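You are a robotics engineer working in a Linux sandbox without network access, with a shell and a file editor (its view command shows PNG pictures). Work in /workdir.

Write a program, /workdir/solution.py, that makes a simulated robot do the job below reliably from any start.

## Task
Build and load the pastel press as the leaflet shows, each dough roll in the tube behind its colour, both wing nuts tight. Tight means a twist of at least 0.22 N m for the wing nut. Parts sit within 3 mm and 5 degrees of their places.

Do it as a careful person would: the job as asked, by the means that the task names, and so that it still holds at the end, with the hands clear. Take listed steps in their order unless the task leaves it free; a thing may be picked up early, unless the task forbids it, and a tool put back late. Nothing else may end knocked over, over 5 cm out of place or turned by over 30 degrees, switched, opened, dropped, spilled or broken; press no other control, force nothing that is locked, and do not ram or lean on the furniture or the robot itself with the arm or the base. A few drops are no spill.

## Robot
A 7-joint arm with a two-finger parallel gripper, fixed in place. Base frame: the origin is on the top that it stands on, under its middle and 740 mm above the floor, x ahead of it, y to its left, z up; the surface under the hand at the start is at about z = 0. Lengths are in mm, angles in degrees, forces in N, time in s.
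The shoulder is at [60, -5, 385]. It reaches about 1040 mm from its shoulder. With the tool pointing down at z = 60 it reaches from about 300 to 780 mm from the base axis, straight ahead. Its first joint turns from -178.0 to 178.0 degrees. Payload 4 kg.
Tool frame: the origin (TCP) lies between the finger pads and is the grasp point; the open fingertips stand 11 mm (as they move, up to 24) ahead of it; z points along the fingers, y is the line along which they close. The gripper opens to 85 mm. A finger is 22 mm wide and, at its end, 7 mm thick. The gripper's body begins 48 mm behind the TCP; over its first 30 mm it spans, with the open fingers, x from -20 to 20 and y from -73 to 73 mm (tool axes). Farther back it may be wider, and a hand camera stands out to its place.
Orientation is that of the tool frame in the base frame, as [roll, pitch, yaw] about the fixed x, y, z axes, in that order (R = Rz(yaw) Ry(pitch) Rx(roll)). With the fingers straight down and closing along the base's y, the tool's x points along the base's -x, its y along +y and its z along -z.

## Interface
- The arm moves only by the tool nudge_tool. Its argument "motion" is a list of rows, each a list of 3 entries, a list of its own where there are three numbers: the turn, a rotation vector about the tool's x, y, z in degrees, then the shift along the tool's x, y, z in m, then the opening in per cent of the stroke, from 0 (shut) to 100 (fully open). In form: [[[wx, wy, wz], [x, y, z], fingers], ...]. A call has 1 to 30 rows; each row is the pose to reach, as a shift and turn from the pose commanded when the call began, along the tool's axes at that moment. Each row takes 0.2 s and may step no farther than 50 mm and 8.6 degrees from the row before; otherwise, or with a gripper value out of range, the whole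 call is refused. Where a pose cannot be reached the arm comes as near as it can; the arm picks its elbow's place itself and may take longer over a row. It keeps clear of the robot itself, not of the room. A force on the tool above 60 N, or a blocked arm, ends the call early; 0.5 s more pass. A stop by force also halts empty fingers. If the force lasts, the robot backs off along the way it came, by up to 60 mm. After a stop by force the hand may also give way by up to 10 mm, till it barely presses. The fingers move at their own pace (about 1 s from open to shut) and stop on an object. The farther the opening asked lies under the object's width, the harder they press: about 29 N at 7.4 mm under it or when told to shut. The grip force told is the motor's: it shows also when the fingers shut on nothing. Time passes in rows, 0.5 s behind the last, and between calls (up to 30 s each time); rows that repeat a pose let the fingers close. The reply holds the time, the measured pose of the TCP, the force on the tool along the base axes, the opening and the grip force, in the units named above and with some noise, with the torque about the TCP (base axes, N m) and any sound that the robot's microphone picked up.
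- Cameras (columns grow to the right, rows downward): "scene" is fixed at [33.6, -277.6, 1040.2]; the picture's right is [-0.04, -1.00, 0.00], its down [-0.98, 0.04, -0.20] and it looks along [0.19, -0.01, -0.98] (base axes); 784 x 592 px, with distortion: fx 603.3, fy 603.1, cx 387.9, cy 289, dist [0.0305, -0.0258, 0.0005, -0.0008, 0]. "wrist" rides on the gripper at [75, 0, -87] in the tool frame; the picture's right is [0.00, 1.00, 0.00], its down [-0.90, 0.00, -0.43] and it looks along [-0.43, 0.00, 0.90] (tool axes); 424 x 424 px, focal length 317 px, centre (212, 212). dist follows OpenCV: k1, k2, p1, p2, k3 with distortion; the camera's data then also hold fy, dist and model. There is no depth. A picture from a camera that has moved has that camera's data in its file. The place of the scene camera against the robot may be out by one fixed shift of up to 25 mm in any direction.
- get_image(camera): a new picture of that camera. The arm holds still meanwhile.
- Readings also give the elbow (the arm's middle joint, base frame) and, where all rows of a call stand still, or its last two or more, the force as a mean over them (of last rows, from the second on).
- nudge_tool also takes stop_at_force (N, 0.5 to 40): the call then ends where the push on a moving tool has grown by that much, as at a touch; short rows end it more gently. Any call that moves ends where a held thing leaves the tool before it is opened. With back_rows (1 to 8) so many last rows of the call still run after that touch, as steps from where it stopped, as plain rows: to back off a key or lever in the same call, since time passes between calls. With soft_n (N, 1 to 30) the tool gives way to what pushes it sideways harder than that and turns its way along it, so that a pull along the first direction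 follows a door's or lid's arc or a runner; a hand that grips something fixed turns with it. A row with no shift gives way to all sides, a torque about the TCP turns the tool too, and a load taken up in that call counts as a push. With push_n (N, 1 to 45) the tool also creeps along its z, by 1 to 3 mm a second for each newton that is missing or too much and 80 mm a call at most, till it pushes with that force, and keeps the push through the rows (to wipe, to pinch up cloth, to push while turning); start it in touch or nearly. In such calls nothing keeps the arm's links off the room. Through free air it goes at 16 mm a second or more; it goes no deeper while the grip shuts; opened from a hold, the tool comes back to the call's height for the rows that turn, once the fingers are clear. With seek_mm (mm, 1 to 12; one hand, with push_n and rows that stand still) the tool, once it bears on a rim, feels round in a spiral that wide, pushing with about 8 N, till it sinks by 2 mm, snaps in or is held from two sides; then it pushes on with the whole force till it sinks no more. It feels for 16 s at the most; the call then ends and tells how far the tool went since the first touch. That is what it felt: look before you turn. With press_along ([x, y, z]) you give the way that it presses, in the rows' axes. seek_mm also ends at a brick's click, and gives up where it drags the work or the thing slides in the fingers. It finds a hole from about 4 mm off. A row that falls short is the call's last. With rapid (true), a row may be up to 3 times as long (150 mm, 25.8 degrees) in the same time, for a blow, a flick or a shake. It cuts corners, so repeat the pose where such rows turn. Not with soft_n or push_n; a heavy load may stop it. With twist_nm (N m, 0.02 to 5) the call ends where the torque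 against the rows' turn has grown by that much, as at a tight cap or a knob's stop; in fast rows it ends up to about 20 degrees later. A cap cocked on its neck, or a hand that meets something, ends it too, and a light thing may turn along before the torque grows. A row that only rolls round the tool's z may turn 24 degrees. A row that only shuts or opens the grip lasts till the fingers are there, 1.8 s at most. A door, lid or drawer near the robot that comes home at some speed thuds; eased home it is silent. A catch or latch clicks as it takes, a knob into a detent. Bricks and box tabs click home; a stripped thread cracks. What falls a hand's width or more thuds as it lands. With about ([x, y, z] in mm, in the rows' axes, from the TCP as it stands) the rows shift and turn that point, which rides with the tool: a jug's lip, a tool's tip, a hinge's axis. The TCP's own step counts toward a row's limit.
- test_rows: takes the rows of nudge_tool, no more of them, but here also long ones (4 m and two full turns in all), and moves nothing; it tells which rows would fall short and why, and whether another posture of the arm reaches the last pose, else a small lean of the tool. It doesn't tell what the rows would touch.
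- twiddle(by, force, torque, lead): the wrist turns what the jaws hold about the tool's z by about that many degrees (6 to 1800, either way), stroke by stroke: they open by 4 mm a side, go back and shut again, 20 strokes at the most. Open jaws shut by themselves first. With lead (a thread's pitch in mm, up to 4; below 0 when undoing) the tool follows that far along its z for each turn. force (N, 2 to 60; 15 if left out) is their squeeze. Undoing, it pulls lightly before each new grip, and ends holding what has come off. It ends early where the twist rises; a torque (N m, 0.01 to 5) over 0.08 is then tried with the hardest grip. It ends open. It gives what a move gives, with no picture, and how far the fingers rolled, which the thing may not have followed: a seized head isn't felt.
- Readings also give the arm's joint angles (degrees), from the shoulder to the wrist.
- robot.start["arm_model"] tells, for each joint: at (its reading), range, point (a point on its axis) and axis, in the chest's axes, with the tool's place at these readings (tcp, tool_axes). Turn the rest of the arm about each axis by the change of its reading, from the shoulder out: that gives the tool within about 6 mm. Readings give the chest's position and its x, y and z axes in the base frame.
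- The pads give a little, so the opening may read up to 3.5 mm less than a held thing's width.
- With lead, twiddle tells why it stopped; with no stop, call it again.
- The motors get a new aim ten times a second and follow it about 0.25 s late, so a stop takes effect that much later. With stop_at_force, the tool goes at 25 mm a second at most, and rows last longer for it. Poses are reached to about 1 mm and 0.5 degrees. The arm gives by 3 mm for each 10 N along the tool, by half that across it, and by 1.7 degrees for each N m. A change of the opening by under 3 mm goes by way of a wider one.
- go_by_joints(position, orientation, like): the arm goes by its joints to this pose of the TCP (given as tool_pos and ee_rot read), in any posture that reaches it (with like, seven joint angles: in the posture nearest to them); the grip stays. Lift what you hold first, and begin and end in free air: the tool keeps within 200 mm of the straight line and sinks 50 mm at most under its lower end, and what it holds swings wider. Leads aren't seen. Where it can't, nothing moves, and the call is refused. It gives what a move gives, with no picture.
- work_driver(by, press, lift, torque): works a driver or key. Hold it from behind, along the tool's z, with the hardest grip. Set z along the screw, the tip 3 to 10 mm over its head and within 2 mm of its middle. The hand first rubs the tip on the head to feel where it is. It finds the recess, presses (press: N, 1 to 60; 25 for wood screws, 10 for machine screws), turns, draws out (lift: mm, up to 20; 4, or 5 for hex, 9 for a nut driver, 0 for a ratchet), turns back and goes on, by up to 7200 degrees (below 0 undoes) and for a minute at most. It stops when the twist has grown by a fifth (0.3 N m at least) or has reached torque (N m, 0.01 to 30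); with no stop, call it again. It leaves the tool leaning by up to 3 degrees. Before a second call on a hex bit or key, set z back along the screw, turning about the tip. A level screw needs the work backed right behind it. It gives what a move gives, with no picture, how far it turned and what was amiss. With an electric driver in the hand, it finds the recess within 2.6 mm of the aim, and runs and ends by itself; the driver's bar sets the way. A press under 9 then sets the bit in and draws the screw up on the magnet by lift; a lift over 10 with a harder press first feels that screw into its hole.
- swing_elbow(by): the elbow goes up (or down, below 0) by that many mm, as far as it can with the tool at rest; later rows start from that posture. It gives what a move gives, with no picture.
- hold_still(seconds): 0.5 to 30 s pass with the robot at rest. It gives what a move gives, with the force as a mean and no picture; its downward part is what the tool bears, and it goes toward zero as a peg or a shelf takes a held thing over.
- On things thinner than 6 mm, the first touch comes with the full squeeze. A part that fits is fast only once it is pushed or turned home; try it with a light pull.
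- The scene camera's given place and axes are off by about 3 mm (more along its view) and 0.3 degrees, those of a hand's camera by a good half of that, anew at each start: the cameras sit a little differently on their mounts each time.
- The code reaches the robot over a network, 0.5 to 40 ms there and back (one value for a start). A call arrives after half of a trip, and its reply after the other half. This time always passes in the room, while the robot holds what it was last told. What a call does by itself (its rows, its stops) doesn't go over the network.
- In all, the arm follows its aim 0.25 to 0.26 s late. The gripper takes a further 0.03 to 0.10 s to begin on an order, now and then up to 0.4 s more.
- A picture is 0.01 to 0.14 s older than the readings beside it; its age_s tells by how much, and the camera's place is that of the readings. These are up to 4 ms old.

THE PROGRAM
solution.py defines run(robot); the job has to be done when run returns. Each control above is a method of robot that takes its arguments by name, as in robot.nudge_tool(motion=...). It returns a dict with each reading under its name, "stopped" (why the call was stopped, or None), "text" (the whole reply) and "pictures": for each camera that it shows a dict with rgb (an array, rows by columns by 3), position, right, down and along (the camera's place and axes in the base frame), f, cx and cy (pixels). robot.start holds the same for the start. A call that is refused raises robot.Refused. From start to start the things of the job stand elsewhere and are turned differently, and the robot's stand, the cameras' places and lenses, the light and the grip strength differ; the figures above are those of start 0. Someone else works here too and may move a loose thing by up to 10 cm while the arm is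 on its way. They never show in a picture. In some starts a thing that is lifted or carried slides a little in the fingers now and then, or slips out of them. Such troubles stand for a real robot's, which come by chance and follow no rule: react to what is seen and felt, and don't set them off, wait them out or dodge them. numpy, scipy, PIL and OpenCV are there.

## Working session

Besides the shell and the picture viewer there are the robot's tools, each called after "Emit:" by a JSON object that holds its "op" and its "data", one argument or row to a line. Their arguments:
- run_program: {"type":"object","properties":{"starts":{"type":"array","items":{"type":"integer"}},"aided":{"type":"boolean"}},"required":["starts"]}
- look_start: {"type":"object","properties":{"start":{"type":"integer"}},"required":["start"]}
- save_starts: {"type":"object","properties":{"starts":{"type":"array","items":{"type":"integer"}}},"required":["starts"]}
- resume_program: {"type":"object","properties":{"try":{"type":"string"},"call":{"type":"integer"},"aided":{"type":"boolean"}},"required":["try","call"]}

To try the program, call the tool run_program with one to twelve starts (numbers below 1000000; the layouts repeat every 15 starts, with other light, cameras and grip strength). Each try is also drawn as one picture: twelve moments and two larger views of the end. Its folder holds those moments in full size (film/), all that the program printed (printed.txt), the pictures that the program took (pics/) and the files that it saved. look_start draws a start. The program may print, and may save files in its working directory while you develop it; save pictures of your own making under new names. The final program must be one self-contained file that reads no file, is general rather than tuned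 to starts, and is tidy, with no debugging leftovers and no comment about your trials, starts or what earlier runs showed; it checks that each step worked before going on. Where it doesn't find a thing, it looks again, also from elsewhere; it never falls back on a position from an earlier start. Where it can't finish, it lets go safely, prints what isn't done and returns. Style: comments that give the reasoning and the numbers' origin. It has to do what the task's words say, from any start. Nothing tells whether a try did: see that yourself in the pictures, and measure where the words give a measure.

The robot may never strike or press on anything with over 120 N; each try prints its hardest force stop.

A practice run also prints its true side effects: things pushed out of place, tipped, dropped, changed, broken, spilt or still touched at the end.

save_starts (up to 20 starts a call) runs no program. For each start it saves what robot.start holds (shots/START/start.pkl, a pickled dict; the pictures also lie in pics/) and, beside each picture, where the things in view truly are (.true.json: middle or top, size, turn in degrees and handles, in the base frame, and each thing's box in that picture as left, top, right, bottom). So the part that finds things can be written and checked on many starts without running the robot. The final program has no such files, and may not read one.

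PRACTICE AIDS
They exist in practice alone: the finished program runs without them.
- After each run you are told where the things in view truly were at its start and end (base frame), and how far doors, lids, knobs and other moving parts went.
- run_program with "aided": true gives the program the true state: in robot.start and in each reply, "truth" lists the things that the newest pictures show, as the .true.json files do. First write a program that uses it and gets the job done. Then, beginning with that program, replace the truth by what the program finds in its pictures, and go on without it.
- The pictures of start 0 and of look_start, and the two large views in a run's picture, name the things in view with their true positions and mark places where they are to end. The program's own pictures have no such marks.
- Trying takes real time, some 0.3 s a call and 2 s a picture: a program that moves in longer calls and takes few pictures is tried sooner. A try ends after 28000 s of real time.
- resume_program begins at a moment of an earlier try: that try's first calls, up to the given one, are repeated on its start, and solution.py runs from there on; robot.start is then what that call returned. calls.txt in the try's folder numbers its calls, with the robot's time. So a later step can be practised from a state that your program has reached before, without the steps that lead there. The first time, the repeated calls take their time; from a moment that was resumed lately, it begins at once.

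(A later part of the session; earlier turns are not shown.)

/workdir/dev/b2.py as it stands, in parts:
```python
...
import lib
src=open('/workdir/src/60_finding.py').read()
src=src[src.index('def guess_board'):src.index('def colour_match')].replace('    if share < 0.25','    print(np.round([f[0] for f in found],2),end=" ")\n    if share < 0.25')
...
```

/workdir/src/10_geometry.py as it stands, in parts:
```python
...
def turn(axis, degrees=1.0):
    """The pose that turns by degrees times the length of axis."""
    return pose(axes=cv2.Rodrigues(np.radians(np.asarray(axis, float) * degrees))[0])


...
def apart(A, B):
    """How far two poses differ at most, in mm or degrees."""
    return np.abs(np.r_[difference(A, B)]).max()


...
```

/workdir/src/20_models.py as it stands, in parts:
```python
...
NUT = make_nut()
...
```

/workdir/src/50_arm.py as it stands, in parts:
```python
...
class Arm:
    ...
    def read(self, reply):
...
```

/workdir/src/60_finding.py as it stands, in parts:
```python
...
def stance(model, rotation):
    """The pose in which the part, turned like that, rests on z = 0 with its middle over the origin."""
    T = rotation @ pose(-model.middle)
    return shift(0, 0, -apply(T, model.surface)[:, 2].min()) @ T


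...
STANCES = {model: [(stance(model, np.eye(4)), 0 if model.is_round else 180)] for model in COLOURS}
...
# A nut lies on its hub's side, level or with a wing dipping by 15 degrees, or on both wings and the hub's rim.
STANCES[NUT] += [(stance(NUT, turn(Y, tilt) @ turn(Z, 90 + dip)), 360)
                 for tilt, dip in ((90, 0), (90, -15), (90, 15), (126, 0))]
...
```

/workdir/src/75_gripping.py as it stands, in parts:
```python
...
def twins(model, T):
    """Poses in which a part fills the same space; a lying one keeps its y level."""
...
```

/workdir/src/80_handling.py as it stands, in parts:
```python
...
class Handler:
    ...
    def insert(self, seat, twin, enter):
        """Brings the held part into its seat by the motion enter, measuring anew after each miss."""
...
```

```bash
cd /workdir; cat src/70_looking.py; cat dev/log.py dev/mock7.py dev/n.sh
```

```text
# ---------------------------------------------------------------------------
# Looking: where to hold the camera, and keeping track of where the things are.
# ---------------------------------------------------------------------------

# What there is to find, large parts first, since they hide and carry the small ones.
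PARTS = ([(model, None) for model in (BASE, BLOCK, BAR, SLAB)] + [(TUBE, None)] * 4
         + [(ROLL, colour) for colour in DOUGH] + [(RAM, None)] * 4 + [(NUT, None)] * 2)
# A part that is there scores 0.5 to 0.9, a chance likeness seldom over 0.4.
PLAIN, SURE, LIKELY, GONE = 0.52, 0.43, 0.28, 0.1
OVERVIEW = 390.0        # from this far a picture spans 520 mm, and a roll is 12 pixels thick
CLOSE = 210.0           # the fingertips are then still 75 mm from what is looked at
LEANS = (0, 12, 24, 36, 48)
# Places in the board's frame: those that cover its surroundings, and those between and beyond them.
SURVEY = ((300, 40), (0, 40), (-300, 40), (-300, -160), (0, -160), (300, -160))
WIDER = ((500, -200), (500, 100), (150, 110), (-150, 110), (-500, 100), (-500, -200), (-150, -260), (150, -260))


class Scout:
    def __init__(self, hand):
        self.hand, self.arm, self.room = hand, hand.arm, hand.room
        self.finder = Finder(self.room)
        self.reviews = 0
        self.mirages = []       # likenesses of parts that a close look didn't bear out

    def look(self, points, distance, hiding=(), unlike=(), wrist=None, leans=LEANS):
        """A picture of the points, leaning by as nearly the first of the leans as will do, or None.

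        It is taken from another side than the views in unlike, and with the last joint near wrist.
        """
        kinematics, target = self.room.kinematics, np.mean(points, 0)
        now, options = self.arm.joints, []
        sides = [unit(view.eye - target) for view in unlike]
        for lean in leans:
            for bearing in range(0, 360, 30) if lean else [0]:
                eye = pose(target) @ turn(Z, bearing) @ turn(Y, lean) @ shift(0, 0, distance)
                alike = sum(max(36 - angle_between(eye[:3, 2], side), 0) for side in sides)
                for roll in range(0, 360, 30):
                    T = eye @ turn(Z, roll) @ turn(X, 180) @ inverse(MOUNT)
                    slack = kinematics.slack(T)
                    if slack > 4:
                        q = kinematics.joints(T)
                        effort = 0.04 * np.abs(q - now).max() if wrist is None else 0.3 * abs(q[6] - wrist)
                        options.append((abs(lean - leans[0]) + 2 * alike + effort + 0.4 * max(20 - slack, 0), T))
        load, best = self.hand.load(), (np.inf, None)
        if not self.room.way_up(self.arm.aim, load):
            snap('noway', self.arm.aim)  #dev
            raise Trouble("there is no free way")
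        for cost, T in sorted(options, key=lambda option: option[0]):
            if cost >= best[0]:
                break
            cost += 80 * (1 - self.hand.camera(T).sees(points, hiding).mean())
            if cost < best[0] and self.room.free([T], load, 15) and self.room.way(self.arm.aim, T, load, 45):
                best = cost, T
        if best[1] is None:
            return None
        self.hand.travel(best[1], roughly=True)
        return self.hand.picture()

    def overview(self, places):
        """Pictures from high over these places; for one that the robot stands on, from beside it."""
        views = []
        for place in places:
            inward = unit((self.room.board.T[:3, 3] - place) * (1, 1, 0))
            steps = (place + way * inward for way in range(0, 400, 20))
            place = next((p for p in steps if STAND[0].distance(np.r_[p[:2], 85]) > 30), place)
            views.append(self.look(np.array([place]), OVERVIEW))
        return [view for view in views if view]

    def on_board(self, spots):
        return [apply(self.room.board.T, (x, y, 0)) for x, y in spots]

    def find_the_board(self):
        """Sets the board from the scene camera's pictures, moving the arm aside if it hides it."""
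        arm = self.arm
        view = View(arm.robot.start["pictures"]["scene"])
        # The wrist may start near its limit, where turning either way would look the same to the plans.
        arm.line(arm.aim @ turn(Z, 0.4 * arm.joints[6]))
        for bearing in (35, -35, 0, None):
            view.remove_cast(colour_cast([view]))
            T = find_board([view])
            if T is not None:
                return self.room.set_board(T)
            if bearing is not None:
                # Higher than anything on the table, and too close in to meet the wall.
                arm.follow(self.room.swing(arm.aim, turn(Z, bearing) @ shift(380, 0, 380) @ turn(X, 180), 40))
                view = arm.picture("scene")
        raise Trouble("the board isn't to be seen")

    def survey(self):
        """Finds everything, and how the hand camera sits on its mount. Gives views of the press."""
        room = self.room
        self.find_the_board()
        self.arm.cast = 0.0
        views = self.overview(self.on_board(SURVEY))
        if len(views) < 2:
            raise Trouble("the camera can't be brought over the board")
        self.arm.cast = colour_cast(views)
        for view in views:
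            view.remove_cast(self.arm.cast)
        T = find_board(views)
        if T is not None:
            room.set_board(T)
        self.take_stock(views, SURE)
        if not room.press:
            views += self.overview(self.on_board(WIDER))
            self.take_stock(views, LIKELY)
        if not room.press:
            raise Trouble("the press base isn't to be found")
        close = self.calibrate(views)
        self.complete(views + close)
        return views + close

    def review(self, near):
        """Looks over the table again, first round that place: what has gone is searched for."""
        room = self.room
        # Each time from other places, 55 mm round the first ones, in case something was hidden.
        self.reviews += 1
        aside = apply(turn(Z, 137 * self.reviews), 55 * X)
        places = [near * (1, 1, 0)] + [place + aside for place in self.on_board(SURVEY)]
        views = self.overview(places)
        views += self.measure_press()
        for thing in sorted(room.loose(), key=lambda t: -t.model.radius):
            showing = self.finder.facing(views, thing)
            if showing and self.finder.refine(showing, thing) < (SURE if thing.model.is_long else LIKELY):
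                note('gone', thing)  #dev
                room.forget(thing)
        self.complete(views, aside)

    def complete(self, views, aside=0):
        """Finds the parts that are missing, looking farther round if need be."""
        self.take_stock(views, SURE)
        if self.missing():
            views = views + self.overview([place + aside for place in self.on_board(WIDER)])
            self.take_stock(views, LIKELY)
        self.room.set_clutter(Clutter(views, self.room))
        for model, colour in self.missing():
            self.search(views, model, colour)
        note('missing', [m.name for m, c in self.missing()], [(str(t), truly(t)) for t in self.room.loose() if wrong(t)])  #dev
        show('survey', views, self.room.things)  #dev

    def search(self, views, model, colour):
        """Looks closely at what has a lost part's colour: it may have fallen into a hole, or onto the press."""
        for thing in sorted(self.finder.blots(views, model, colour, self.whole_map(), 5), key=self.letdowns)[:2]:
            view = self.look(np.array([thing.middle]), CLOSE + 0.7 * model.radius)
            blot = Thing(model, thing.T)
            if view and self.inspect(thing, [view]) and self.is_new(thing):
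                self.room.add(thing)
                return self.room.set_clutter(Clutter(views, self.room))
            self.mirages.append(blot)

    def letdowns(self, thing):
        """How often a close look has been in vain for such a part in that place."""
        return sum(m.model is thing.model and np.linalg.norm(m.middle - thing.middle) < 8 for m in self.mirages)

    def missing(self):
        parts = list(PARTS)
        for thing in self.room.things:
            if (thing.model, thing.colour) in parts:
                parts.remove((thing.model, thing.colour))
        return parts

    def whole_map(self):
        return Map(self.room.board.T, (-720, 720), (-420, 280), 3)

    def take_stock(self, views, least):
        """Adds the missing parts that the views show with at least that score."""
        missing = self.missing()
        for model, colour in dict.fromkeys(missing):
            wanted = missing.count((model, colour))
            for score, thing in self.finder.candidates(views, model, colour, self.whole_map(), wanted + 3):
                if wanted and score - 0.2 * self.letdowns(thing) > least and self.is_new(thing):
                    note('found', thing, round(score, 2), desc(thing.T))  #dev
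                    self.room.add(thing)
                    wanted -= 1

    def is_new(self, thing):
        """Whether the thing's place isn't taken by something known."""
        core = apply(thing.T, thing.model.middle + 0.5 * (thing.model.surface[::5] - thing.model.middle))
        solids = STAND + self.room.solids(self.room.board, self.room.rack)
        return np.mean(np.min([solid.distance(core) for solid in solids], 0) < 0) < 0.2

    def around_press(self, wrists):
        """Views of the press from different sides, with the last joint near these angles."""
        base, views = self.room.press[0], []
        points = apply(base.T, [(x, y, z) for x in STUDS for y, z in ((-55, 10), (55, 10), (0, STUD_TOP))])
        for wrist in wrists:
            view = self.look(points, 300, STAND, views, wrist)
            views += [view] if view else []
        return views

    def calibrate(self, survey):
        """Fits the camera's mount to the large parts, seen with the hand turned well apart."""
        room = self.room
        views = self.around_press((-100, 0, 100))
        base, large = room.press[0], [t for t in room.press + room.loose() if t.model.is_long]
        for _ in range(2):
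            spreads = [self.finder.rested(thing)[1] for thing in large] + [(3, 3, 0.01, 0.01, 0.01, 1)] * 2
            base.T = fit_tall(survey + views, BASE, base.T, spreads[0], self.finder.others(base))[0]
            self.arm.correction = calibrate(survey + views, large + [room.board, room.rack], spreads)
            note('mount', *difference(np.eye(4), self.arm.correction), 'base', desc(base.T))  #dev
        for thing in room.things:
            if not thing.model.is_long:
                self.finder.refine(self.finder.facing(survey + views, thing), thing)
        return views

    def look_at(self, thing, unlike=(), leans=LEANS):
        points = apply(thing.T, thing.model.surface)
        points = points[points[:, 2] > points[:, 2].max() - 8]
        view = self.look(points[::len(points) // 40 + 1], CLOSE + 0.7 * thing.model.radius,
                         self.finder.others(thing), unlike, leans=leans)
        if view is None:
            if thing in self.room.loose():
                self.doubt(thing)
            raise Trouble(f"the camera can't be brought to the {thing}")
        return view

    def confirm(self, thing):
        """Measures the thing in close views from two sides; it is forgotten if they don't show it."""
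        views, score = [], 1.0
        while len(views) < 2 and score > GONE:
            views.append(self.look_at(thing, views))
            score = self.finder.refine(views, thing, (9, 6, 4, 2, 1.5, 1.5))
            note('confirm', thing, score, truly(thing))  #dev
        if score <= GONE or (score < PLAIN and not self.inspect(thing, views)):
            show('unconfirmed', views, [thing])  #dev
            self.doubt(thing)
            raise Trouble(f"the {thing} isn't where it was")

    def inspect(self, thing, views):
        """Measures a thing that may lie any way, from three sides in all; False if it isn't there."""
        while len(views) < 3:
            views = views + [self.look_at(thing, views)]
        score = self.finder.refine_freely(views, thing)
        note('inspect', thing, score, thing.is_propped, thing.middle, thing.T[:3, 2], truly(thing))  #dev
        show('inspect', views, [thing])  #dev
        return score > (SURE + LIKELY) / 2

    def doubt(self, thing):
        """Forgets a thing that may have been a chance likeness, and with it the ground it seemed to hide."""
        self.mirages.append(thing)
        self.room.forget(thing)
        self.room.clutter.doubt(thing)

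    def see_press(self, view):
        """Follows the press as it creeps on the table; False if the view doesn't show it there."""
        room, group = self.room, Group(self.room.press)
        others = STAND + room.solids(room.board, room.rack, self.hand.held, *room.press)
        # One view tells its height and tilt far less well than they are known.
        T = fit([view], group, room.press[0].T, (1, 1, 0.01, 0.01, 0.01, 0.7), others, (6, 4, 2, 1.5, 1.5))
        score = support([view], group, T, others)[0]
        note('press', round(score, 2), np.r_[difference(room.press[0].T, T)][[0, 1, 5]], truly(room.press[0]))  #dev
        if score > 0.45:
            room.move_press(T)
        return score > 0.45

    def fit_press(self, views, T):
        """The base's best pose near T in the views and its support, with its parts riding on it."""
        room, base = self.room, self.room.press[0]
        riders = [s.moved(T @ inverse(base.T)) for t in room.press[1:] for s in t.solids()]
        others = STAND + riders + room.solids(room.board, room.rack, self.hand.held, *room.press)
        return fit_tall(views, BASE, T, (4, 4, 2, 2, 2, 4), others)

    def measure_press(self):
        """Takes the press's pose anew from three sides, after finding it if need be. Gives the views."""
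        room, base = self.room, self.room.press[0]
        # A part that has fallen on the base hides its edges, so less will do once no better place is found.
        for places, least in (((), 0.55), (SURVEY, 0.5), (WIDER, 0.45), (None, 0.4)):
            views = self.around_press((None, None, None))
            T, score = self.fit_press(views, base.T) if len(views) > 1 else (base.T, 0)
            note('measure press', round(score, 2), desc(T), np.r_[difference(base.T, T)])  #dev
            if score > least:
                room.move_press(T)
                return views
            if places is not None:
                views += self.overview(self.on_board(places))
                things, room.things = room.things, [t for t in room.things if t not in room.press]
                seeds = self.finder.seeds(views, BASE, None, self.whole_map(), 2)
                poses = [T for seed in seeds for T in self.finder.leanings(BASE, seed)]
                room.things = things
                fits = [self.fit_press(views, T) for T in poses] + [(base.T, 0.45)]
                room.move_press(max(fits, key=lambda entry: entry[1])[0])
        raise Trouble("the press isn't to be found")

    def read_chips(self, views):
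        """The colours of the chips in front of the bores: each of the four dough colours is on one."""
        base, votes = self.room.press[0], np.zeros((len(BORES), len(DOUGH)))
        for view, (i, x) in product(views, enumerate(BORES)):
            points = apply(base.T, [(x + u, CHIP_Y + v, PLATE_TOP + 1) for u in (-8, 0, 8) for v in (-3, 0, 3)])
            pixels = view.project(points[view.sees(points, self.finder.others(None))])
            votes[i] += [view.sample(pixels, view.likeness((colour,))).sum() for colour in DOUGH]
        bores, colours = optimize.linear_sum_assignment(votes, maximize=True)
        note('chips', [DOUGH[k] for k in colours], votes[bores, colours], votes.sum(1))  #dev
        # Three chips that are read beyond doubt leave no choice for the fourth.
        if np.sort(votes[bores, colours])[1] < 4:
            raise Trouble("the colour chips can't be read")
        return [DOUGH[k] for k in colours]

    def shows_roll(self, roll):
        """Whether the roll's top is seen 17 mm down its tube."""
        # From straight above, an empty tube's floor passes for white; aslant, its brass wall for yellow.
        leans, colour = ((17, 21), "pale") if roll.colour == "white" else ((0, 6, 12, 17, 21), roll.colour)
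        view = self.look_at(roll, leans=leans)
        self.see_press(view)
        top = apply(roll.T, np.vstack([circle(0, 0, ROLL.size[2], r)[0] for r in (2, 3.5, 5)]))
        mouth = apply(inverse(roll.T), top + (view.eye - top) * (TUBE_TOP - ROLL_TOP) / (view.eye - top)[:, 2:])
        pixels = view.project(top[np.hypot(mouth[:, 0], mouth[:, 1]) < 6])
        score = view.sample(pixels, view.likeness((colour,))).sum() / (len(pixels) + 1)
        note('check', roll, score, len(pixels), np.median(view.sample(pixels, view.tone), 0))  #dev
        show('check', view, [])  #dev
        return score > 0.3

    def shows_seated(self, part, sides):
        """Whether views from that many sides show the part in its place in the press. It is measured."""
        views, seat = [], part.T
        for _ in range(sides):
            # Straight from above, a tube shows only a glaring rim.
            views.append(self.look_at(part, views, (24, 12, 36, 48) if part.model.is_round else LEANS))
            self.see_press(views[-1])
        spread = (1, 1, 0.1, 0.05, 0.05, 1) if sides == 1 else (1, 1, 1.5, 1.5, 1.5, 1)
        part.T = fit(views, part.model, seat, spread, self.finder.others(part))
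        score, (move, rotation) = self.finder.score(views, part), difference(seat, part.T)
        note('check', part, score, np.r_[move, rotation], truly(part))  #dev
        show('check', views, [part])  #dev
        part.T = seat @ flat_pose(*move[:2], 0, rotation[2])
        return score > 0.35 and np.hypot(*move[:2]) < 3 and abs(move[2]) < 1.6 and np.hypot(*rotation[:2]) < 2.5


# ---- development only ----
import pickle as _pickle, time as _time, os as _os, traceback as _tb
np.set_printoptions(precision=2,suppress=True,linewidth=200)
_S={'n':0,'t':0,'k':0}
def desc(T): return '%s yaw %.2f tilt %s'%(T[:3,3],heading(T[:3,0]),np.degrees(T[:2,2]))
def note(*a):
    with open('notes.txt','a') as f: print(_S['n'],'t%.0f'%_S['t'],*[('%.2f'%x if isinstance(x,float) else x) for x in a],file=f)
def truly(thing):
    c=[t for t in _S.get('truth',[]) if thing.model.name in t['name'] and (thing.colour or '') in t['name']]
    if not c: return 'T?'
    t=min(c,key=lambda t:np.linalg.norm(thing.middle-t['centre']))
    return 'T%s t%d'%((t['centre']-thing.middle).round(1),t['tilt'])
def wrong(thing):
    c=[t for t in _S.get('all',{}).values() if thing.model.name in t['name'] and (thing.colour or '') in t['name']]
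    return bool(c) and min(np.linalg.norm(thing.middle-t['centre']) for t in c)>4
def show(tag,views,things):
    views=views if isinstance(views,list) else [views]; ims=[]
    for v in views:
        s=2; im=cv2.resize(np.clip(v.rgb,0,255).astype('u1'),None,fx=s,fy=s,interpolation=cv2.INTER_CUBIC)
        for t in things:
            P,px,n=v.contour(t.model,t.T,[q for u in things if u is not t for q in u.solids()])
            if not len(P): continue
            o,w=v.find_edges(px,n,1.5)
            for p,oo,ww in zip(px,o,w):
                q=np.round((p+0.5)*s-0.5).astype(int)
                im[q[1]:q[1]+2,q[0]:q[0]+2]=(0,255,0) if ww>0 and abs(oo)<0.5 else ((255,255,0) if ww>0 and abs(oo)<1.2 else (255,0,0))
        ims.append(im)
    if ims:
        while len(ims)>3 and len(ims)%3: ims.append(0*ims[0])
        cv2.imwrite('s%04d_%s.jpg'%(_S['n'],tag),np.vstack([np.hstack(ims[i:i+3]) for i in range(0,len(ims),3)])[...,::-1])
def _names():
    d={id(v):('g',k) for k,v in globals().items() if isinstance(v,Model) or (isinstance(v,type) and v.__module__==Model.__module__)}
    d.update({id(f):('f',m.name,i) for m,fs in FACES.items() for i,f in enumerate(fs)}); return d
def snap(tag,extra):
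    job=_S['job']; names=_names(); names[id(job.arm.robot)]=('r',); job.planner.memory,keep={},job.planner.memory
    class P(_pickle.Pickler):
        def persistent_id(s,o): return names.get(id(o))
    c=job.room.clutter; lens=job.arm.lens; job.arm.lens=Camera(lens.T,lens.focal,lens.centre,lens.size)
    import gzip
    with gzip.open('snap%04d_%s.pkl'%(_S['n'],tag),'wb',1) as f:
        if c: cl,c.clearance=c.clearance,c.clearance.astype('f2')
        P(f).dump((job,extra))
        if c: c.clearance=cl
    job.planner.memory=keep; job.arm.lens=lens
def unsnap(path,robot=None):
    import gzip
    class U(_pickle.Unpickler):
        def persistent_load(s,p):
            return robot if p[0]=='r' else globals()[p[1]] if p[0]=='g' else [fs for m,fs in FACES.items() if m.name==p[1]][0][p[2]]
    job,extra=U(gzip.open(path)).load()
    if job.room.clutter: job.room.clutter.clearance=job.room.clutter.clearance.astype(float)
    _S['job']=job
    return job,extra
def resumed(job): return job
class _Log:
    def __init__(s,r):
        s._r=r; s.start=r.start; s.Refused=r.Refused; s.f=open('log.pkl','wb'); s.txt=open('log.txt','w')
        s._put('start',{},r.start)
    def _put(s,name,kw,rep):
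        _pickle.dump((_S['n'],name,kw,rep),s.f); s.f.flush(); _S['t']=rep.get('t',_S['t']); _S['truth']=rep.get('truth') or _S.get('truth',[])
        _S.setdefault('all',{}).update({(t['name'],tuple(t['centre'])):t for t in _S['truth']})
        k={a:b for a,b in kw.items() if a!='motion'}
        if 'motion' in kw: k['rows']=len(kw['motion']); m=kw['motion'][-1]; k['last']=[np.round(m[0],1).tolist(),np.round(np.array(m[1])*1000,2).tolist(),round(m[2],1)]
        t=' | '.join(l for l in rep['text'].split('\n') if not l.startswith(('chest','elbow','joints allow')))
        print(_S['n'],name,k,'=>',t,file=s.txt,flush=True)
    def __getattr__(s,name):
        f=getattr(s._r,name)
        def g(**kw):
            if _time.time()-_S.setdefault('t0',_time.time())>9000: _S['t0']+=200; raise RuntimeError('dev time limit')
            try: rep=f(**kw)
            except s.Refused as e:
                _S['n']+=1; print(_S['n'],name,'REFUSED',e,file=s.txt,flush=True); raise
            _S['n']+=1; s._put(name,kw,rep); return rep
        return g
_run=run
RESUME=None
def run(robot):
    t0=_time.time(); c0=_time.process_time()
    global Job
    if RESUME:
        cls=Job; log=_Log(robot); job=unsnap(RESUME,log)[0]; _S['n']=int(RESUME.split('snap')[1][:4])
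        job.__dict__.update({k:v for k,v in globals().get('PATCH',lambda j:{})(job).items()})
        try: job.do()
        except Exception: note(_tb.format_exc()); print(_tb.format_exc()[-600:])
        job.stand_clear(); print('undone:',job.undone()); return
    try: _run(_Log(robot))
    except Exception:
        note(_tb.format_exc()); print(_tb.format_exc()[-600:])
    note('END real %.0f cpu %.0f rss %d'%(_time.time()-t0,_time.process_time()-c0,__import__('resource').getrusage(0).ru_maxrss/1024))
# mock.py run : the recorded survey, then a blind kinematic robot with believing eyes, to shake out slips of the pen
import sys; sys.path.insert(0,'/workdir/dev')
import lib
from lib import *
G=vars(lib)
recs=list(islice(records('/workdir/runs/'+sys.argv[1]),40))
def note(*a):
    if a[0] in ('TROUBLE','--','mount','missing','chips','dragged') or len(sys.argv)>2: print(*[('%.2f'%x if isinstance(x,float) else x) for x in a],flush=True)
G['note']=note
class R:
    class Refused(Exception): pass
    def __init__(s): s.start=recs[0][3]; s.n=0; s.live=False; s.calls=0
    def rep(s,stopped=None):
        q=job.arm.kinematics.joints(s.T)
        return {'tool_pos':s.T[:3,3]-job.arm.offset,'ee_rot':Rotation.from_matrix(s.T[:3,:3]).as_euler('xyz',degrees=True),'grip_width':s.w,'contact_force':[0,0,0],'wrist_torque':[0,0,s.tq],'joint angles':q if q is not None else np.zeros(7),'stopped':stopped}
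    def get_image(s,camera):
        if not s.live: return s.old('get_image')
        p=dict(recs[0][3]['pictures'][camera]); C=s.T@MOUNT; p.update(position=C[:3,3],right=C[:3,0],down=C[:3,1],along=C[:3,2]); return {'pictures':{camera:p}}
    def old(s,name):
        while True:
            s.n+=1
            if recs[s.n][1]==name or name!='get_image' and recs[s.n][1]!='get_image': return recs[s.n][3]
            if name!='get_image': s.n-=1; return recs[s.n][3] if 'tool_pos' in recs[s.n][3] else recs[s.n-1][3]
    def go_by_joints(s,position,orientation,like):
        if not s.live: return s.old('go')
        s.T=pose(position+job.arm.offset,Rotation.from_euler('xyz',orientation,degrees=True).as_matrix()); return s.rep()
    def nudge_tool(s,motion,**o):
        if not s.live: return s.old('nudge_tool')
        s.calls+=1; assert 1<=len(motion)<=30
        prev=np.eye(4)
        for r,m,f in motion:
            P=pose(np.array(m)*1000)@turn(r); a,b=difference(prev,P); prev=P; assert 0<=f<=100
            if np.linalg.norm(a)>50 or np.linalg.norm(b)>(24 if np.abs(b[:2]).max()<1e-6 and np.linalg.norm(a)<1e-6 else 8.6): raise R.Refused('step %s %s'%(a,b))
        fr=sys._getframe(); names=[]
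        while fr: names.append(fr.f_code.co_name); loc=fr.f_locals if fr.f_code.co_name in('descend','pick','run_down','pull_up') and 'loc' not in locals() else locals().get('loc'); fr=fr.f_back
        ask=f*0.85; stopped=None; s.tq=0
        if 'descend' in names and 'stop_at_force' in o and (lambda h:h<0)(((s.T@P)-s.home)[:3,3]@Z-(4.5 if 'thread' in names else 0)):
            s.T=s.T@P; s.T[2,3]=s.home[2,3]+(4.5 if 'thread' in names else 0); return s.rep('stopped by force')
        if 'thread' in names and o.get('stop_at_force')==5: return s.rep('stopped by force')
        s.T=s.T@P
        if 'pick' in names and ask<s.w-3 and s.face and abs(ask-s.face.width+s.face.squeeze)<0.1: s.w=s.face.width; s.hold=ask
        elif abs(ask-s.hold)>0.1: s.hold=-9; s.w=10 if 'drag' in names and ask<1 else 47 if 'run_down' in names and ask<30 else 21 if 'feels' in names and ask<20 else ask
        if 'pull_up' in names and 'roll_to' not in names and 'roll' in names:
            if 'twist_nm' in o: stopped='twist'; s.k=0
            else: s.k+=1; s.tq=0.1*s.k
        return s.rep(stopped)
r=R(); job=Job(r); job.read_the_leaflet(); print('survey done',r.n,[(m.name,c) for m,c in job.scout.missing()],flush=True)
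r.live=True; r.T=job.arm.T; r.w=85; r.tq=0; r.hold=-9; r.face=None; r.k=0
# the real looking is run, but its results are thrown away
def believing(cls,name,value):
    real=getattr(cls,name)
    def f(self,*a,**k):
        keep=[(t,t.T) for t in job.room.things+[x for x in a if isinstance(x,Thing)]]; grip=job.hand.grip
        real(self,*a,**k)
        for t,T in keep: t.T=T
        job.hand.grip=grip
        return value
    setattr(cls,name,f)
believing(Finder,'refine',0.8); believing(Hand,'see_grip',True); believing(Scout,'see_press',True); believing(Scout,'shows_roll',True); believing(Scout,'shows_seated',True)
Scout.fit_press=lambda s,v,T:(T,0.9)
_pick=Handler.pick
def pick(s,t,g): r.face=g.face; return _pick(s,t,g)
Handler.pick=pick
_d=Handler.descend
def descend(s,seat,home,st): r.home=home; return _d(s,seat,home,st)
Handler.descend=descend
G['Job']=lambda r:job; job.read_the_leaflet=lambda:None; job.recover=lambda:None; job.do=lambda:None
G['note']=lambda *a:print(*a) if a[0].startswith(('LET','TROU','push','before')) else None
exec(open('/workdir/dev/t7.py').read(),G); G['_run'](r)
#!/bin/bash
# n.sh run from to : compact notes
awk -v a=$2 -v b=$3 '$1+0>=a && $1+0<=b' runs/$1/notes.txt | grep -v "^ \[" | sed 's/ t[0-9]* / /; s/  */ /g; s/\[ /[/g; s/ \]/]/g; s/-0\. /0 /g; s/-0\.\]/0]/g' | cut -c1-${4:-150}
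```

```bash
cd /workdir; python3 - <<'P'
s=open('src/60_finding.py').read()
old='''STANCES[NUT] += [(stance(NUT, turn(Y, tilt) @ turn(Z, 90 + dip)), 360)'''
new='''# Its two sides are alike; the one to which its y points is taken to be underneath.
STANCES[NUT] += [(stance(NUT, turn(Y, tilt) @ turn(Z, dip - 90)), 360)'''
assert old in s
open('src/60_finding.py','w').write(s.replace(old,new))
P
cat dev/lib.py | head -40
python3 - <<'P'
import sys; sys.path.insert(0,'/workdir/dev')
from lib import *
for R,p in STANCES[NUT]:
    print(R[2,:3].round(2), [round(apart(R,T),1) for T in twins(NUT,R)])
P
for s in 106 113 108; do echo == $s; grep -v "^ \[" runs/024_start$s/notes.txt | grep -E "LET|hover|found wing|inspect|confirm|TROUBLE|closed|^[0-9]+ t[0-9]+ --" | cut -c1-170 | head -24; done
```

```text
import glob,pickle,sys
for f in sorted(glob.glob('/workdir/src/[0-9]*.py')): exec(compile(open(f).read(),f,'exec'))
exec(open('/workdir/dev/log.py').read())
_snap=snap
def note(*a): pass
def show(*a): pass
def snap(*a): pass
np.set_printoptions(precision=2,suppress=True,linewidth=200)
def L(f): return pickle.load(open(f,'rb'))
def save(f,im): cv2.imwrite(f,np.clip(im,0,255).astype('u1')[...,::-1])
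def draw(v,things,s=2,others=(),crop=None,label=None):
    im=cv2.resize(np.clip(v.rgb,0,255).astype('u1'),None,fx=s,fy=s,interpolation=cv2.INTER_CUBIC)
    allp=[]
    for t in things:
        ot=[q for u in things if u is not t for q in u.solids()]+list(others)
        P,px,n=v.contour(t.model,t.T,ot)
        if not len(P): continue
        allp.append(px)
        o,w=v.find_edges(px,n,1.5)
        for p,oo,ww in zip(px,o,w):
            q=np.round((p+0.5)*s-0.5).astype(int)
            c=(0,255,0) if ww>0 and abs(oo)<0.5 else ((255,255,0) if ww>0 and abs(oo)<1.2 else (255,0,0))
            im[q[1]:q[1]+1+(s>2),q[0]:q[0]+1+(s>2)]=c
    if crop:
        c=v.project(things[0].middle)*s; h=crop*s//2
        im=np.pad(im,((h*2,h*2),(h*2,h*2),(0,0)))
        c=np.clip(c,-h,424*s+h).astype(int)+2*h
        im=im[c[1]-h:c[1]+h,c[0]-h:c[0]+h].copy()
    if label: cv2.putText(im,label,(3,12),0,0.45,(255,0,255))
    return im
def grid(ims,cols):
    h=max(i.shape[0] for i in ims);w=max(i.shape[1] for i in ims)
    W=np.zeros((h*((len(ims)+cols-1)//cols),w*cols,3),'u1')
    for k,i in enumerate(ims): W[k//cols*h:k//cols*h+i.shape[0],k%cols*w:k%cols*w+i.shape[1]]=i
    return W
def desc(T): return '%s yaw %.2f tilt %s'%(T[:3,3],heading(T[:3,0]),np.degrees(T[:2,2]))
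def records(run):
    f=open(glob.glob(f'/workdir/runs/{run}*')[0]+'/log.pkl','rb') if not run.startswith('/') else open(run+'/log.pkl','rb')
    while True:
        try: yield pickle.load(f)
[0. 0. 1.] [np.float64(0.0), np.float64(180.0)]
[-0. -1.  0.] [np.float64(0.0)]
[ 0.26 -0.97  0.  ] [np.float64(0.0)]
[-0.26 -0.97  0.  ] [np.float64(0.0)]
[-0.   -0.81 -0.59] [np.float64(0.0)]
== 106
14 t23 found wing nut 0.61 [443.59  17.51  10.37] yaw 115.01 tilt [ 0. -0.]
14 t23 found wing nut 0.60 [514.27 -53.54  10.9 ] yaw -23.78 tilt [0. 0.]
27 t91 hover wing nut 0.63 [ 0.21  0.13 -0.27  0.01  0.   -0.25] T?
31 t98 closed 21.70 [-0.02 -0.09  0.15] [ 0.04  0.66 -0.58 -0.2  -0.2   0.22]
39 t122 LET FALL wing nut [ 420.56 -343.63   56.16]
44 t137 hover wing nut 0.64 [ 0.08  0.09 -0.17 -0.   -0.   -1.16] T?
48 t144 closed 22.10 [0.05 0.16 0.05] [-0.77 -0.38 -0.44 -0.    0.1   0.21]
53 t156 LET FALL wing nut [509.13 -27.95  55.78]
91 t225 found wing nut 0.66 [529.02 -43.6    7.9 ] yaw 28.29 tilt [ 0. -0.]
91 t225 found wing nut 0.56 [ 443.95 -321.63   16.13] yaw -174.49 tilt [-4.44 46.14]
91 t225 -- wing nut 17.30 True [[ 0.    0.   -1.  ]
94 t246 hover wing nut 0.66 [-0.09 -0.1  -0.24  0.01  0.   -0.34] T?
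98 t254 closed 22.00 [0.01 0.   0.03] [ 0.18  0.11  0.    0.1   0.   -0.06]
117 t293 -- wing nut 109.69 False [[  0.     0.87   0.5 ]
122 t322 hover wing nut 0.62 [   0.24   -0.3     0.15   -0.16   -0.   -179.92] T?
122 t322 -- wing nut 109.53 False [[  0.     0.87   0.5 ]
125 t340 hover wing nut 0.58 [  0.01   0.07  -0.03  -0.08   0.   179.96] T?
125 t340 -- wing nut 109.53 False [[  0.     0.87   0.5 ]
128 t360 hover wing nut 0.61 [   0.02   -0.16    0.13   -0.23    0.   -179.89] T?
128 t360 -- wing nut 109.53 False [[  0.     0.87   0.5 ]
131 t380 hover wing nut 0.57 [   0.      0.04   -0.04   -0.     -0.   -180.  ] T?
131 t380 -- wing nut 109.53 False [[  0.     0.87   0.5 ]
134 t400 hover wing nut 0.63 [ -0.27   0.16  -0.08  -0.02  -0.01 179.99] T?
134 t400 -- wing nut 109.53 False [[  0.     0.87   0.5 ]
== 113
14 t25 found wing nut 0.63 [ 533.77 -314.73    8.75] yaw -108.65 tilt [-0. -0.]
14 t25 found wing nut 0.59 [ 373.9  -324.88    9.15] yaw -29.06 tilt [-0.  0.]
26 t88 hover wing nut 0.61 [ 0.06 -0.03  0.17  0.   -0.   -0.03] T[0.3 0.2 0.2] t0
30 t96 closed 22.10 [-0.05 -0.12  0.07] [ 0.26  0.85  0.06 -0.4   0.    0.09]
35 t108 LET FALL wing nut [ 424.   -252.13   68.69]
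41 t124 hover wing nut 0.64 [ 0.12 -0.01  0.02  0.    0.   -2.92] T?
47 t143 hover wing nut 0.63 [-0.01  0.09 -0.07  0.   -0.    0.02] T?
51 t150 closed 22.30 [ 0.35 -0.11  0.21] [-0.44 -0.28 -0.29  0.   -0.1  -0.32]
56 t163 LET FALL wing nut [365.61 -93.07  53.08]
93 t224 found wing nut 0.78 [ 379.03 -109.36   -0.24] yaw -54.20 tilt [-0. -0.]
93 t224 found wing nut 0.56 [ 442.73 -239.27   18.24] yaw -170.80 tilt [-9.15 56.56]
93 t224 -- wing nut 19.90 True [[ 0.    0.   -1.  ]
96 t245 hover wing nut 0.73 [ 0.03 -0.05  0.19 -0.   -0.   -0.01] T[-0.1  0.3  0. ] t0
100 t253 closed 22.20 [ 0.   -0.09  0.24] [-0.67  0.08 -0.42  0.1   0.   -0.1 ]
121 t297 -- wing nut 69.20 False [[ -0.23   0.88  -0.42]
126 t310 hover wing nut 0.40 [  -0.08   -0.18   -0.31   -4.18   -1.11 -179.94] T[-0.3  0.7  0.6] t90
128 t315 confirm wing nut 0.68 T[-0.1  0.4  0.4] t90
132 t323 confirm wing nut 0.63 T?
132 t323 -- wing nut 68.89 False [[ -0.23   0.88  -0.42]
135 t327 hover wing nut 0.38 [  -0.17   -0.17   -0.28   -3.02   -0.81 -179.97] T?
137 t332 confirm wing nut 0.69 T[-0.   0.1  0.4] t90
139 t335 confirm wing nut 0.60 T?
139 t335 -- wing nut 68.98 False [[ -0.23   0.88  -0.42]
142 t340 hover wing nut 0.38 [  -0.72    0.23   -0.44   -2.93   -0.79 -179.97] T?
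== 108
13 t19 found wing nut 0.66 [245.97 315.08  10.94] yaw 112.34 tilt [0. 0.]
13 t19 found wing nut 0.61 [384.01 319.68   9.78] yaw 8.74 tilt [-0.   -0.01]
25 t85 hover wing nut 0.63 [-0.24 -0.39 -0.94  0.    0.   -1.92] T?
29 t92 closed 21.90 [ 0.05 -0.08  0.15] [-0.4   0.06  0.26 -0.    0.1  -0.37]
35 t106 LET FALL wing nut [425.5  272.17  60.11]
41 t120 hover wing nut 0.65 [ 0.14 -0.44 -0.33 -0.01  0.    0.6 ] T?
45 t128 closed 22.10 [0.13 0.16 0.27] [-0.15  0.81  0.67 -0.   -0.2  -0.31]
55 t145 TROUBLE in setup the arm can't get there
100 t229 found wing nut 0.61 [449.62 270.45  24.37] yaw 27.67 tilt [ 21.52 -41.06]
100 t229 -- wing nut 18.66 True [[ 0.    0.   -1.  ]
105 t253 hover wing nut 0.64 [ 0.23  0.01 -0.61  0.   -0.    0.27] T?
109 t261 closed 21.80 [-0.17  0.    0.07] [-0.13 -0.34 -0.9  -0.    0.1   0.12]
128 t301 -- wing nut inf True None
128 t301 -- neighbour ram
133 t341 hover ram 0.75 [ 0.08 -0.27 -0.92  0.01 -0.02 -0.  ] T[-0.  -0.4  0.4] t0
137 t348 closed 22.00 [ 0.34  0.01 -0.03] [ 0.44 -0.33 -0.65 -0.1   0.01 -0.04]
146 t367 -- wing nut 110.34 False [[  0.     1.     0.  ]
150 t392 hover wing nut 0.61 [   0.43    0.3     0.12   -0.18    0.   -179.91] T?
150 t392 -- wing nut 110.61 False [[  0.     1.     0.  ]
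155 t417 hover wing nut 0.62 [  0.02  -0.07   0.07  -0.06   0.   179.97] T?
155 t417 -- wing nut 109.93 False [[  0.     1.     0.  ]
158 t433 hover wing nut 0.63 [  -0.1    -0.03    0.01   -0.05    0.   -179.98] T?
158 t433 -- wing nut 109.97 False [[  0.     1.     0.  ]
161 t449 hover wing nut 0.62 [  0.14  -0.07   0.2   -0.04  -0.   179.98] T?
```

```bash
cd /workdir; cat src/55_room.py; grep -n "travel short" runs/024_start114/notes.txt | cut -c1-250
```

```text
# ---------------------------------------------------------------------------
# The room: what stands where, whether the hand fits, and ways from pose to pose.
# ---------------------------------------------------------------------------

SAFE_LEVEL = BOARD_TOP + STUD_TOP + 25    # over the studs, wherever the press may have been put

# The robot's own stand: plate, pedestal, pole with its flange, and the arm's column.
STAND = [box((-95, 122), (-133, 217), (67, 101)), cylinder(113, (0, 67)),
         cylinder(45, (100, 1500), -58, 170), cylinder(50, (100, 440), 60, 0)]
TABLE = box((-3000, 3000), (-3000, 3000), (-100, 0))
# In the board's frame. Till they are seen, leaflets are taken to lean back from 50 mm behind it all along.
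WALL = box((-1500, 1500), (345, 500), (0, 1500))
LEAFLETS = box((-1500, 1500), (0, 340), (-250, 0)).moved(shift(0, 165, 0) @ turn(X, 53))


def clustered(points, spare):
    """The points and their spare room in bunches of 12 neighbours, with a ball round each bunch."""
    bunches, pending = [], [np.arange(len(points))]
    while pending:
        members = pending.pop()
        if len(members) <= 12:
            bunches.append(np.resize(members, 12))
        else:
            order = members[np.argsort(points[members, np.ptp(points[members], axis=0).argmax()])]
            pending += np.split(order, [12 * -(-len(order) // 24)])
    points, spare = points[bunches], spare[bunches]
    middles = points.mean(1)
    return points, spare, middles, (np.linalg.norm(points - middles[:, None], axis=2) + spare).max(1)


@lru_cache(maxsize=None)
def hand_bunches(opening):
    fingers = np.vstack([s.surface(4.5) for s in finger_solids(opening)])
    body = np.vstack([s.surface(10.0 if s.half[2] < 50 else 25.0) for s in body_solids(opening)])
    # The body's measures are less sure than the fingers', and its points lie farther apart: 4 mm spare.
    return clustered(np.vstack([fingers, body]), np.r_[np.zeros(len(fingers)), np.full(len(body), 4.0)])


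@lru_cache(maxsize=None)
def part_bunches(model):
    return clustered(model.surface, np.zeros(len(model.surface)))


class Load:
    """The hand at one opening and what it holds, as bunches of points in the tool frame."""

    def __init__(self, opening, thing=None, grip=None):
        self.thing, bunches = thing, hand_bunches(round(opening))
        if thing is not None:
            points, spare, middles, radii = part_bunches(thing.model)
            carried = apply(inverse(grip), points), spare, apply(inverse(grip), middles), radii
            bunches = map(np.concatenate, zip(bunches, carried))
        self.points, self.spare, self.middles, self.radii = bunches

    def lowest(self, T):
        return (self.points.reshape(-1, 3) @ T[2, :3]).min() + T[2, 3]


class Room:
    def __init__(self, kinematics):
        self.kinematics = kinematics
        self.fixed = STAND + [TABLE]
        self.things = []
        self.board = self.rack = self.clutter = None
        self.press = []         # the base, and the parts that have been put on it

    def set_board(self, T):
        """Begins an empty room round a board at T."""
        self.board, self.rack = Thing(BOARD, T), Thing(RACK, T @ RACK_PLACE)
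        self.things, self.press = [self.board, self.rack], []
        self.fixed = STAND + [TABLE, WALL.moved(T), LEAFLETS.moved(T)]

    def add(self, thing):
        self.things.append(thing)
        if thing.model is BASE:
            self.press = [thing]

    def forget(self, thing):
        self.things = [t for t in self.things if t is not thing]
        self.press = [t for t in self.press if t is not thing]

    def loose(self):
        return [t for t in self.things if t not in (self.board, self.rack, *self.press)]

    def set_clutter(self, clutter):
        self.clutter = clutter
        self.fixed[-1] = clutter

    def move_press(self, T):
        motion = T @ inverse(self.press[0].T)
        for thing in self.press:
            thing.T = motion @ thing.T

    def levels(self, points, *but):
        """The height of what lies under each point, be it the table or a flat part."""
        heights = np.zeros(len(points))
        for thing in self.things:
            if thing not in but and thing.model.is_long:
                slab = thing.solids()[0]
                x, y, z = (slab.T[:3, i] for i in range(3))
                top = slab.T[:3, 3] + z * np.sign(z[2]) * slab.half[2]
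                level = top[2] - (points - top)[:, :2] @ z[:2] / z[2]
                on = np.c_[points[:, :2], level] - top
                over = (np.abs(on @ x) < slab.half[0]) & (np.abs(on @ y) < slab.half[1])
                heights = np.where(over, np.maximum(heights, level), heights)
        return heights

    def in_rack(self, thing):
        """Whether the thing stands in one of the rack's holes, which go right through."""
        if abs(thing.T[2, 2]) < 0.9 or thing.model.name not in RACK_ROWS:
            return False
        x, y, _ = np.abs(apply(inverse(self.rack.T), thing.middle))
        return np.hypot(np.abs(x - np.array(RACK_COLUMNS)).min(), min(y, abs(y - RACK_ROWS["tube"]))) < 6

    def rack_top(self, thing):
        return self.rack.solids() if self.in_rack(thing) else []

    def solids(self, *but):
        return [s for t in self.things if t not in but for s in t.solids()]

    def gaps(self, poses, load, but, reach):
        """The room between the load at these poses and each solid that comes within reach of it."""
        poses = np.array(poses)
        axes, places = poses[:, :3, :3].transpose(0, 2, 1), poses[:, None, :3, 3]
        middles = load.middles @ axes + places
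        flat = np.ascontiguousarray(middles.reshape(-1, 3).T)
        low, high, radii = flat.min(1), flat.max(1), np.tile(load.radii, len(poses))
        for solid in self.fixed + self.solids(load.thing, *but):
            middle = solid.T[:3, 3]
            outside = np.maximum(np.maximum(low - middle, middle - high), 0)
            if math.sqrt(outside @ outside) < solid.radius + reach + 30:
                i, k = np.divmod(np.flatnonzero(solid.distance(flat.T) - radii < reach), len(load.radii))
                if len(i):
                    points = load.points[k] @ axes[i] + places[i]
                    yield (solid.distance(points.reshape(-1, 3)) - load.spare[k].ravel()).min()

    def gap(self, T, load, *but):
        """The room round the load, up to 10 mm."""
        return min([10, *self.gaps([T], load, but, 10)])

    def clear(self, poses, load, margin, *but):
        return all(gap >= margin for gap in self.gaps(poses, load, but, margin))

    def free(self, poses, load, margin, *but, slack=0):
        return all(self.kinematics.slack(T) > slack for T in poses) and self.clear(poses, load, margin, *but)

    def swing(self, A, B, step):
        """Poses from A to B with the joints turning evenly, which keeps them within their limits."""
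        a, b = self.kinematics.shape(A), self.kinematics.shape(B)
        if a is None or b is None:
            return straight(A, B, step)
        fine = [self.kinematics.tool(q) for q in np.linspace(a, b, 12)]
        longest = max(max(np.linalg.norm(move) / step, np.linalg.norm(rotation) / 7.5)
                      for move, rotation in map(difference, fine, fine[1:]))
        return [self.kinematics.tool(q) for q in np.linspace(a, b, int(11 * longest) + 2)[1:]]

    def way_up(self, T, load, level=SAFE_LEVEL):
        """Corners of a way from T to where the load is over that level, or None."""
        rise = level - load.lowest(T)
        if rise <= 0:
            return [T]
        # A pose that is already too near something, or a limit, may be left in any way that is no worse.
        margin, slack = min(self.gap(T, load), 8) - 1, min(self.kinematics.slack(T) - 1, 0)
        outward = heading(T[:3, 3] - self.kinematics.shoulder)
        # Straight up; else slanting, as close to the shoulder or far from it; else out from under
        # something first.
        for level_first, aside in ((0, 0), (0, 50), (0, 110), (1, 40), (1, 90), (1, 150)):
            for bearing in (0, 180, 45, -45, 90, -90, 135, -135)[:8 if aside else 1]:
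                side = pose(apply(turn(Z, outward + bearing), aside * X))
                corners = [T] + [side @ T] * level_first + [shift(0, 0, rise) @ side @ T]
                legs = (straight(A, B, 14) for A, B in zip(corners, corners[1:]))
                if (self.free(corners[-1:], load, 10, slack=slack)
                        and all(self.free(leg, load, margin, slack=slack) for leg in legs)):
                    return corners
        return None

    def way_across(self, A, B, load):
        """Corners of a way between two high poses, or None."""
        routes, a, b = [[A, B]], self.kinematics.shape(A), self.kinematics.shape(B)
        if a and b:
            # A wide swing may graze the wall or the stand's pole: then the arm is drawn in on the way.
            drawn_in = self.kinematics.tool([(a[0] + b[0]) / 2, 10, 100, 70, 0, (a[5] + b[5]) / 2])
            C, D = (self.kinematics.tool([0.75 * q[0], *q[1:]]) for q in (a, b))
            routes += [[A, drawn_in, B], [A, C, drawn_in, B], [A, drawn_in, D, B]]
        margin = min(self.gap(A, load) - 1, 8)
        for corners in routes:
            if all(self.clear(self.swing(C, D, 25), load, margin) for C, D in zip(corners, corners[1:])):
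                return corners
        return None

    def way(self, A, B, load, step):
        """Poses from A to B that keep the load clear of everything, or None."""
        if difference(A, B)[0] @ difference(A, B)[0] < 150 ** 2 or min(load.lowest(A), load.lowest(B)) > SAFE_LEVEL:
            direct = self.swing(A, B, 20)
            if self.clear(direct, load, 12):
                return self.swing(A, B, step)
        for level in SAFE_LEVEL + np.array([0, 60, 120]):
            up, down = self.way_up(A, load, level), self.way_up(B, load, level)
            across = up and down and self.way_across(up[-1], down[-1], load)
            if across:
                # The arm cuts corners by what it lags, a row or two, so each corner is held.
                poses = [P for C, D in zip(up, up[1:]) for P in straight(C, D, 25) + [D]]
                poses += [P for C, D in zip(across, across[1:]) for P in self.swing(C, D, step) + [D]]
                return poses + [P for C, D in zip(down[::-1], down[-2::-1]) for P in straight(C, D, 25) + [D]]
        return None


35:50 t152 travel short stopped in row 15: the force on the tool passed its limit at 60 N (the readings are from after the stop); the commanded pose is now the measured one [ 92.   68.8  -0.9 132.7 112.7  74.2 -87.3]
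```

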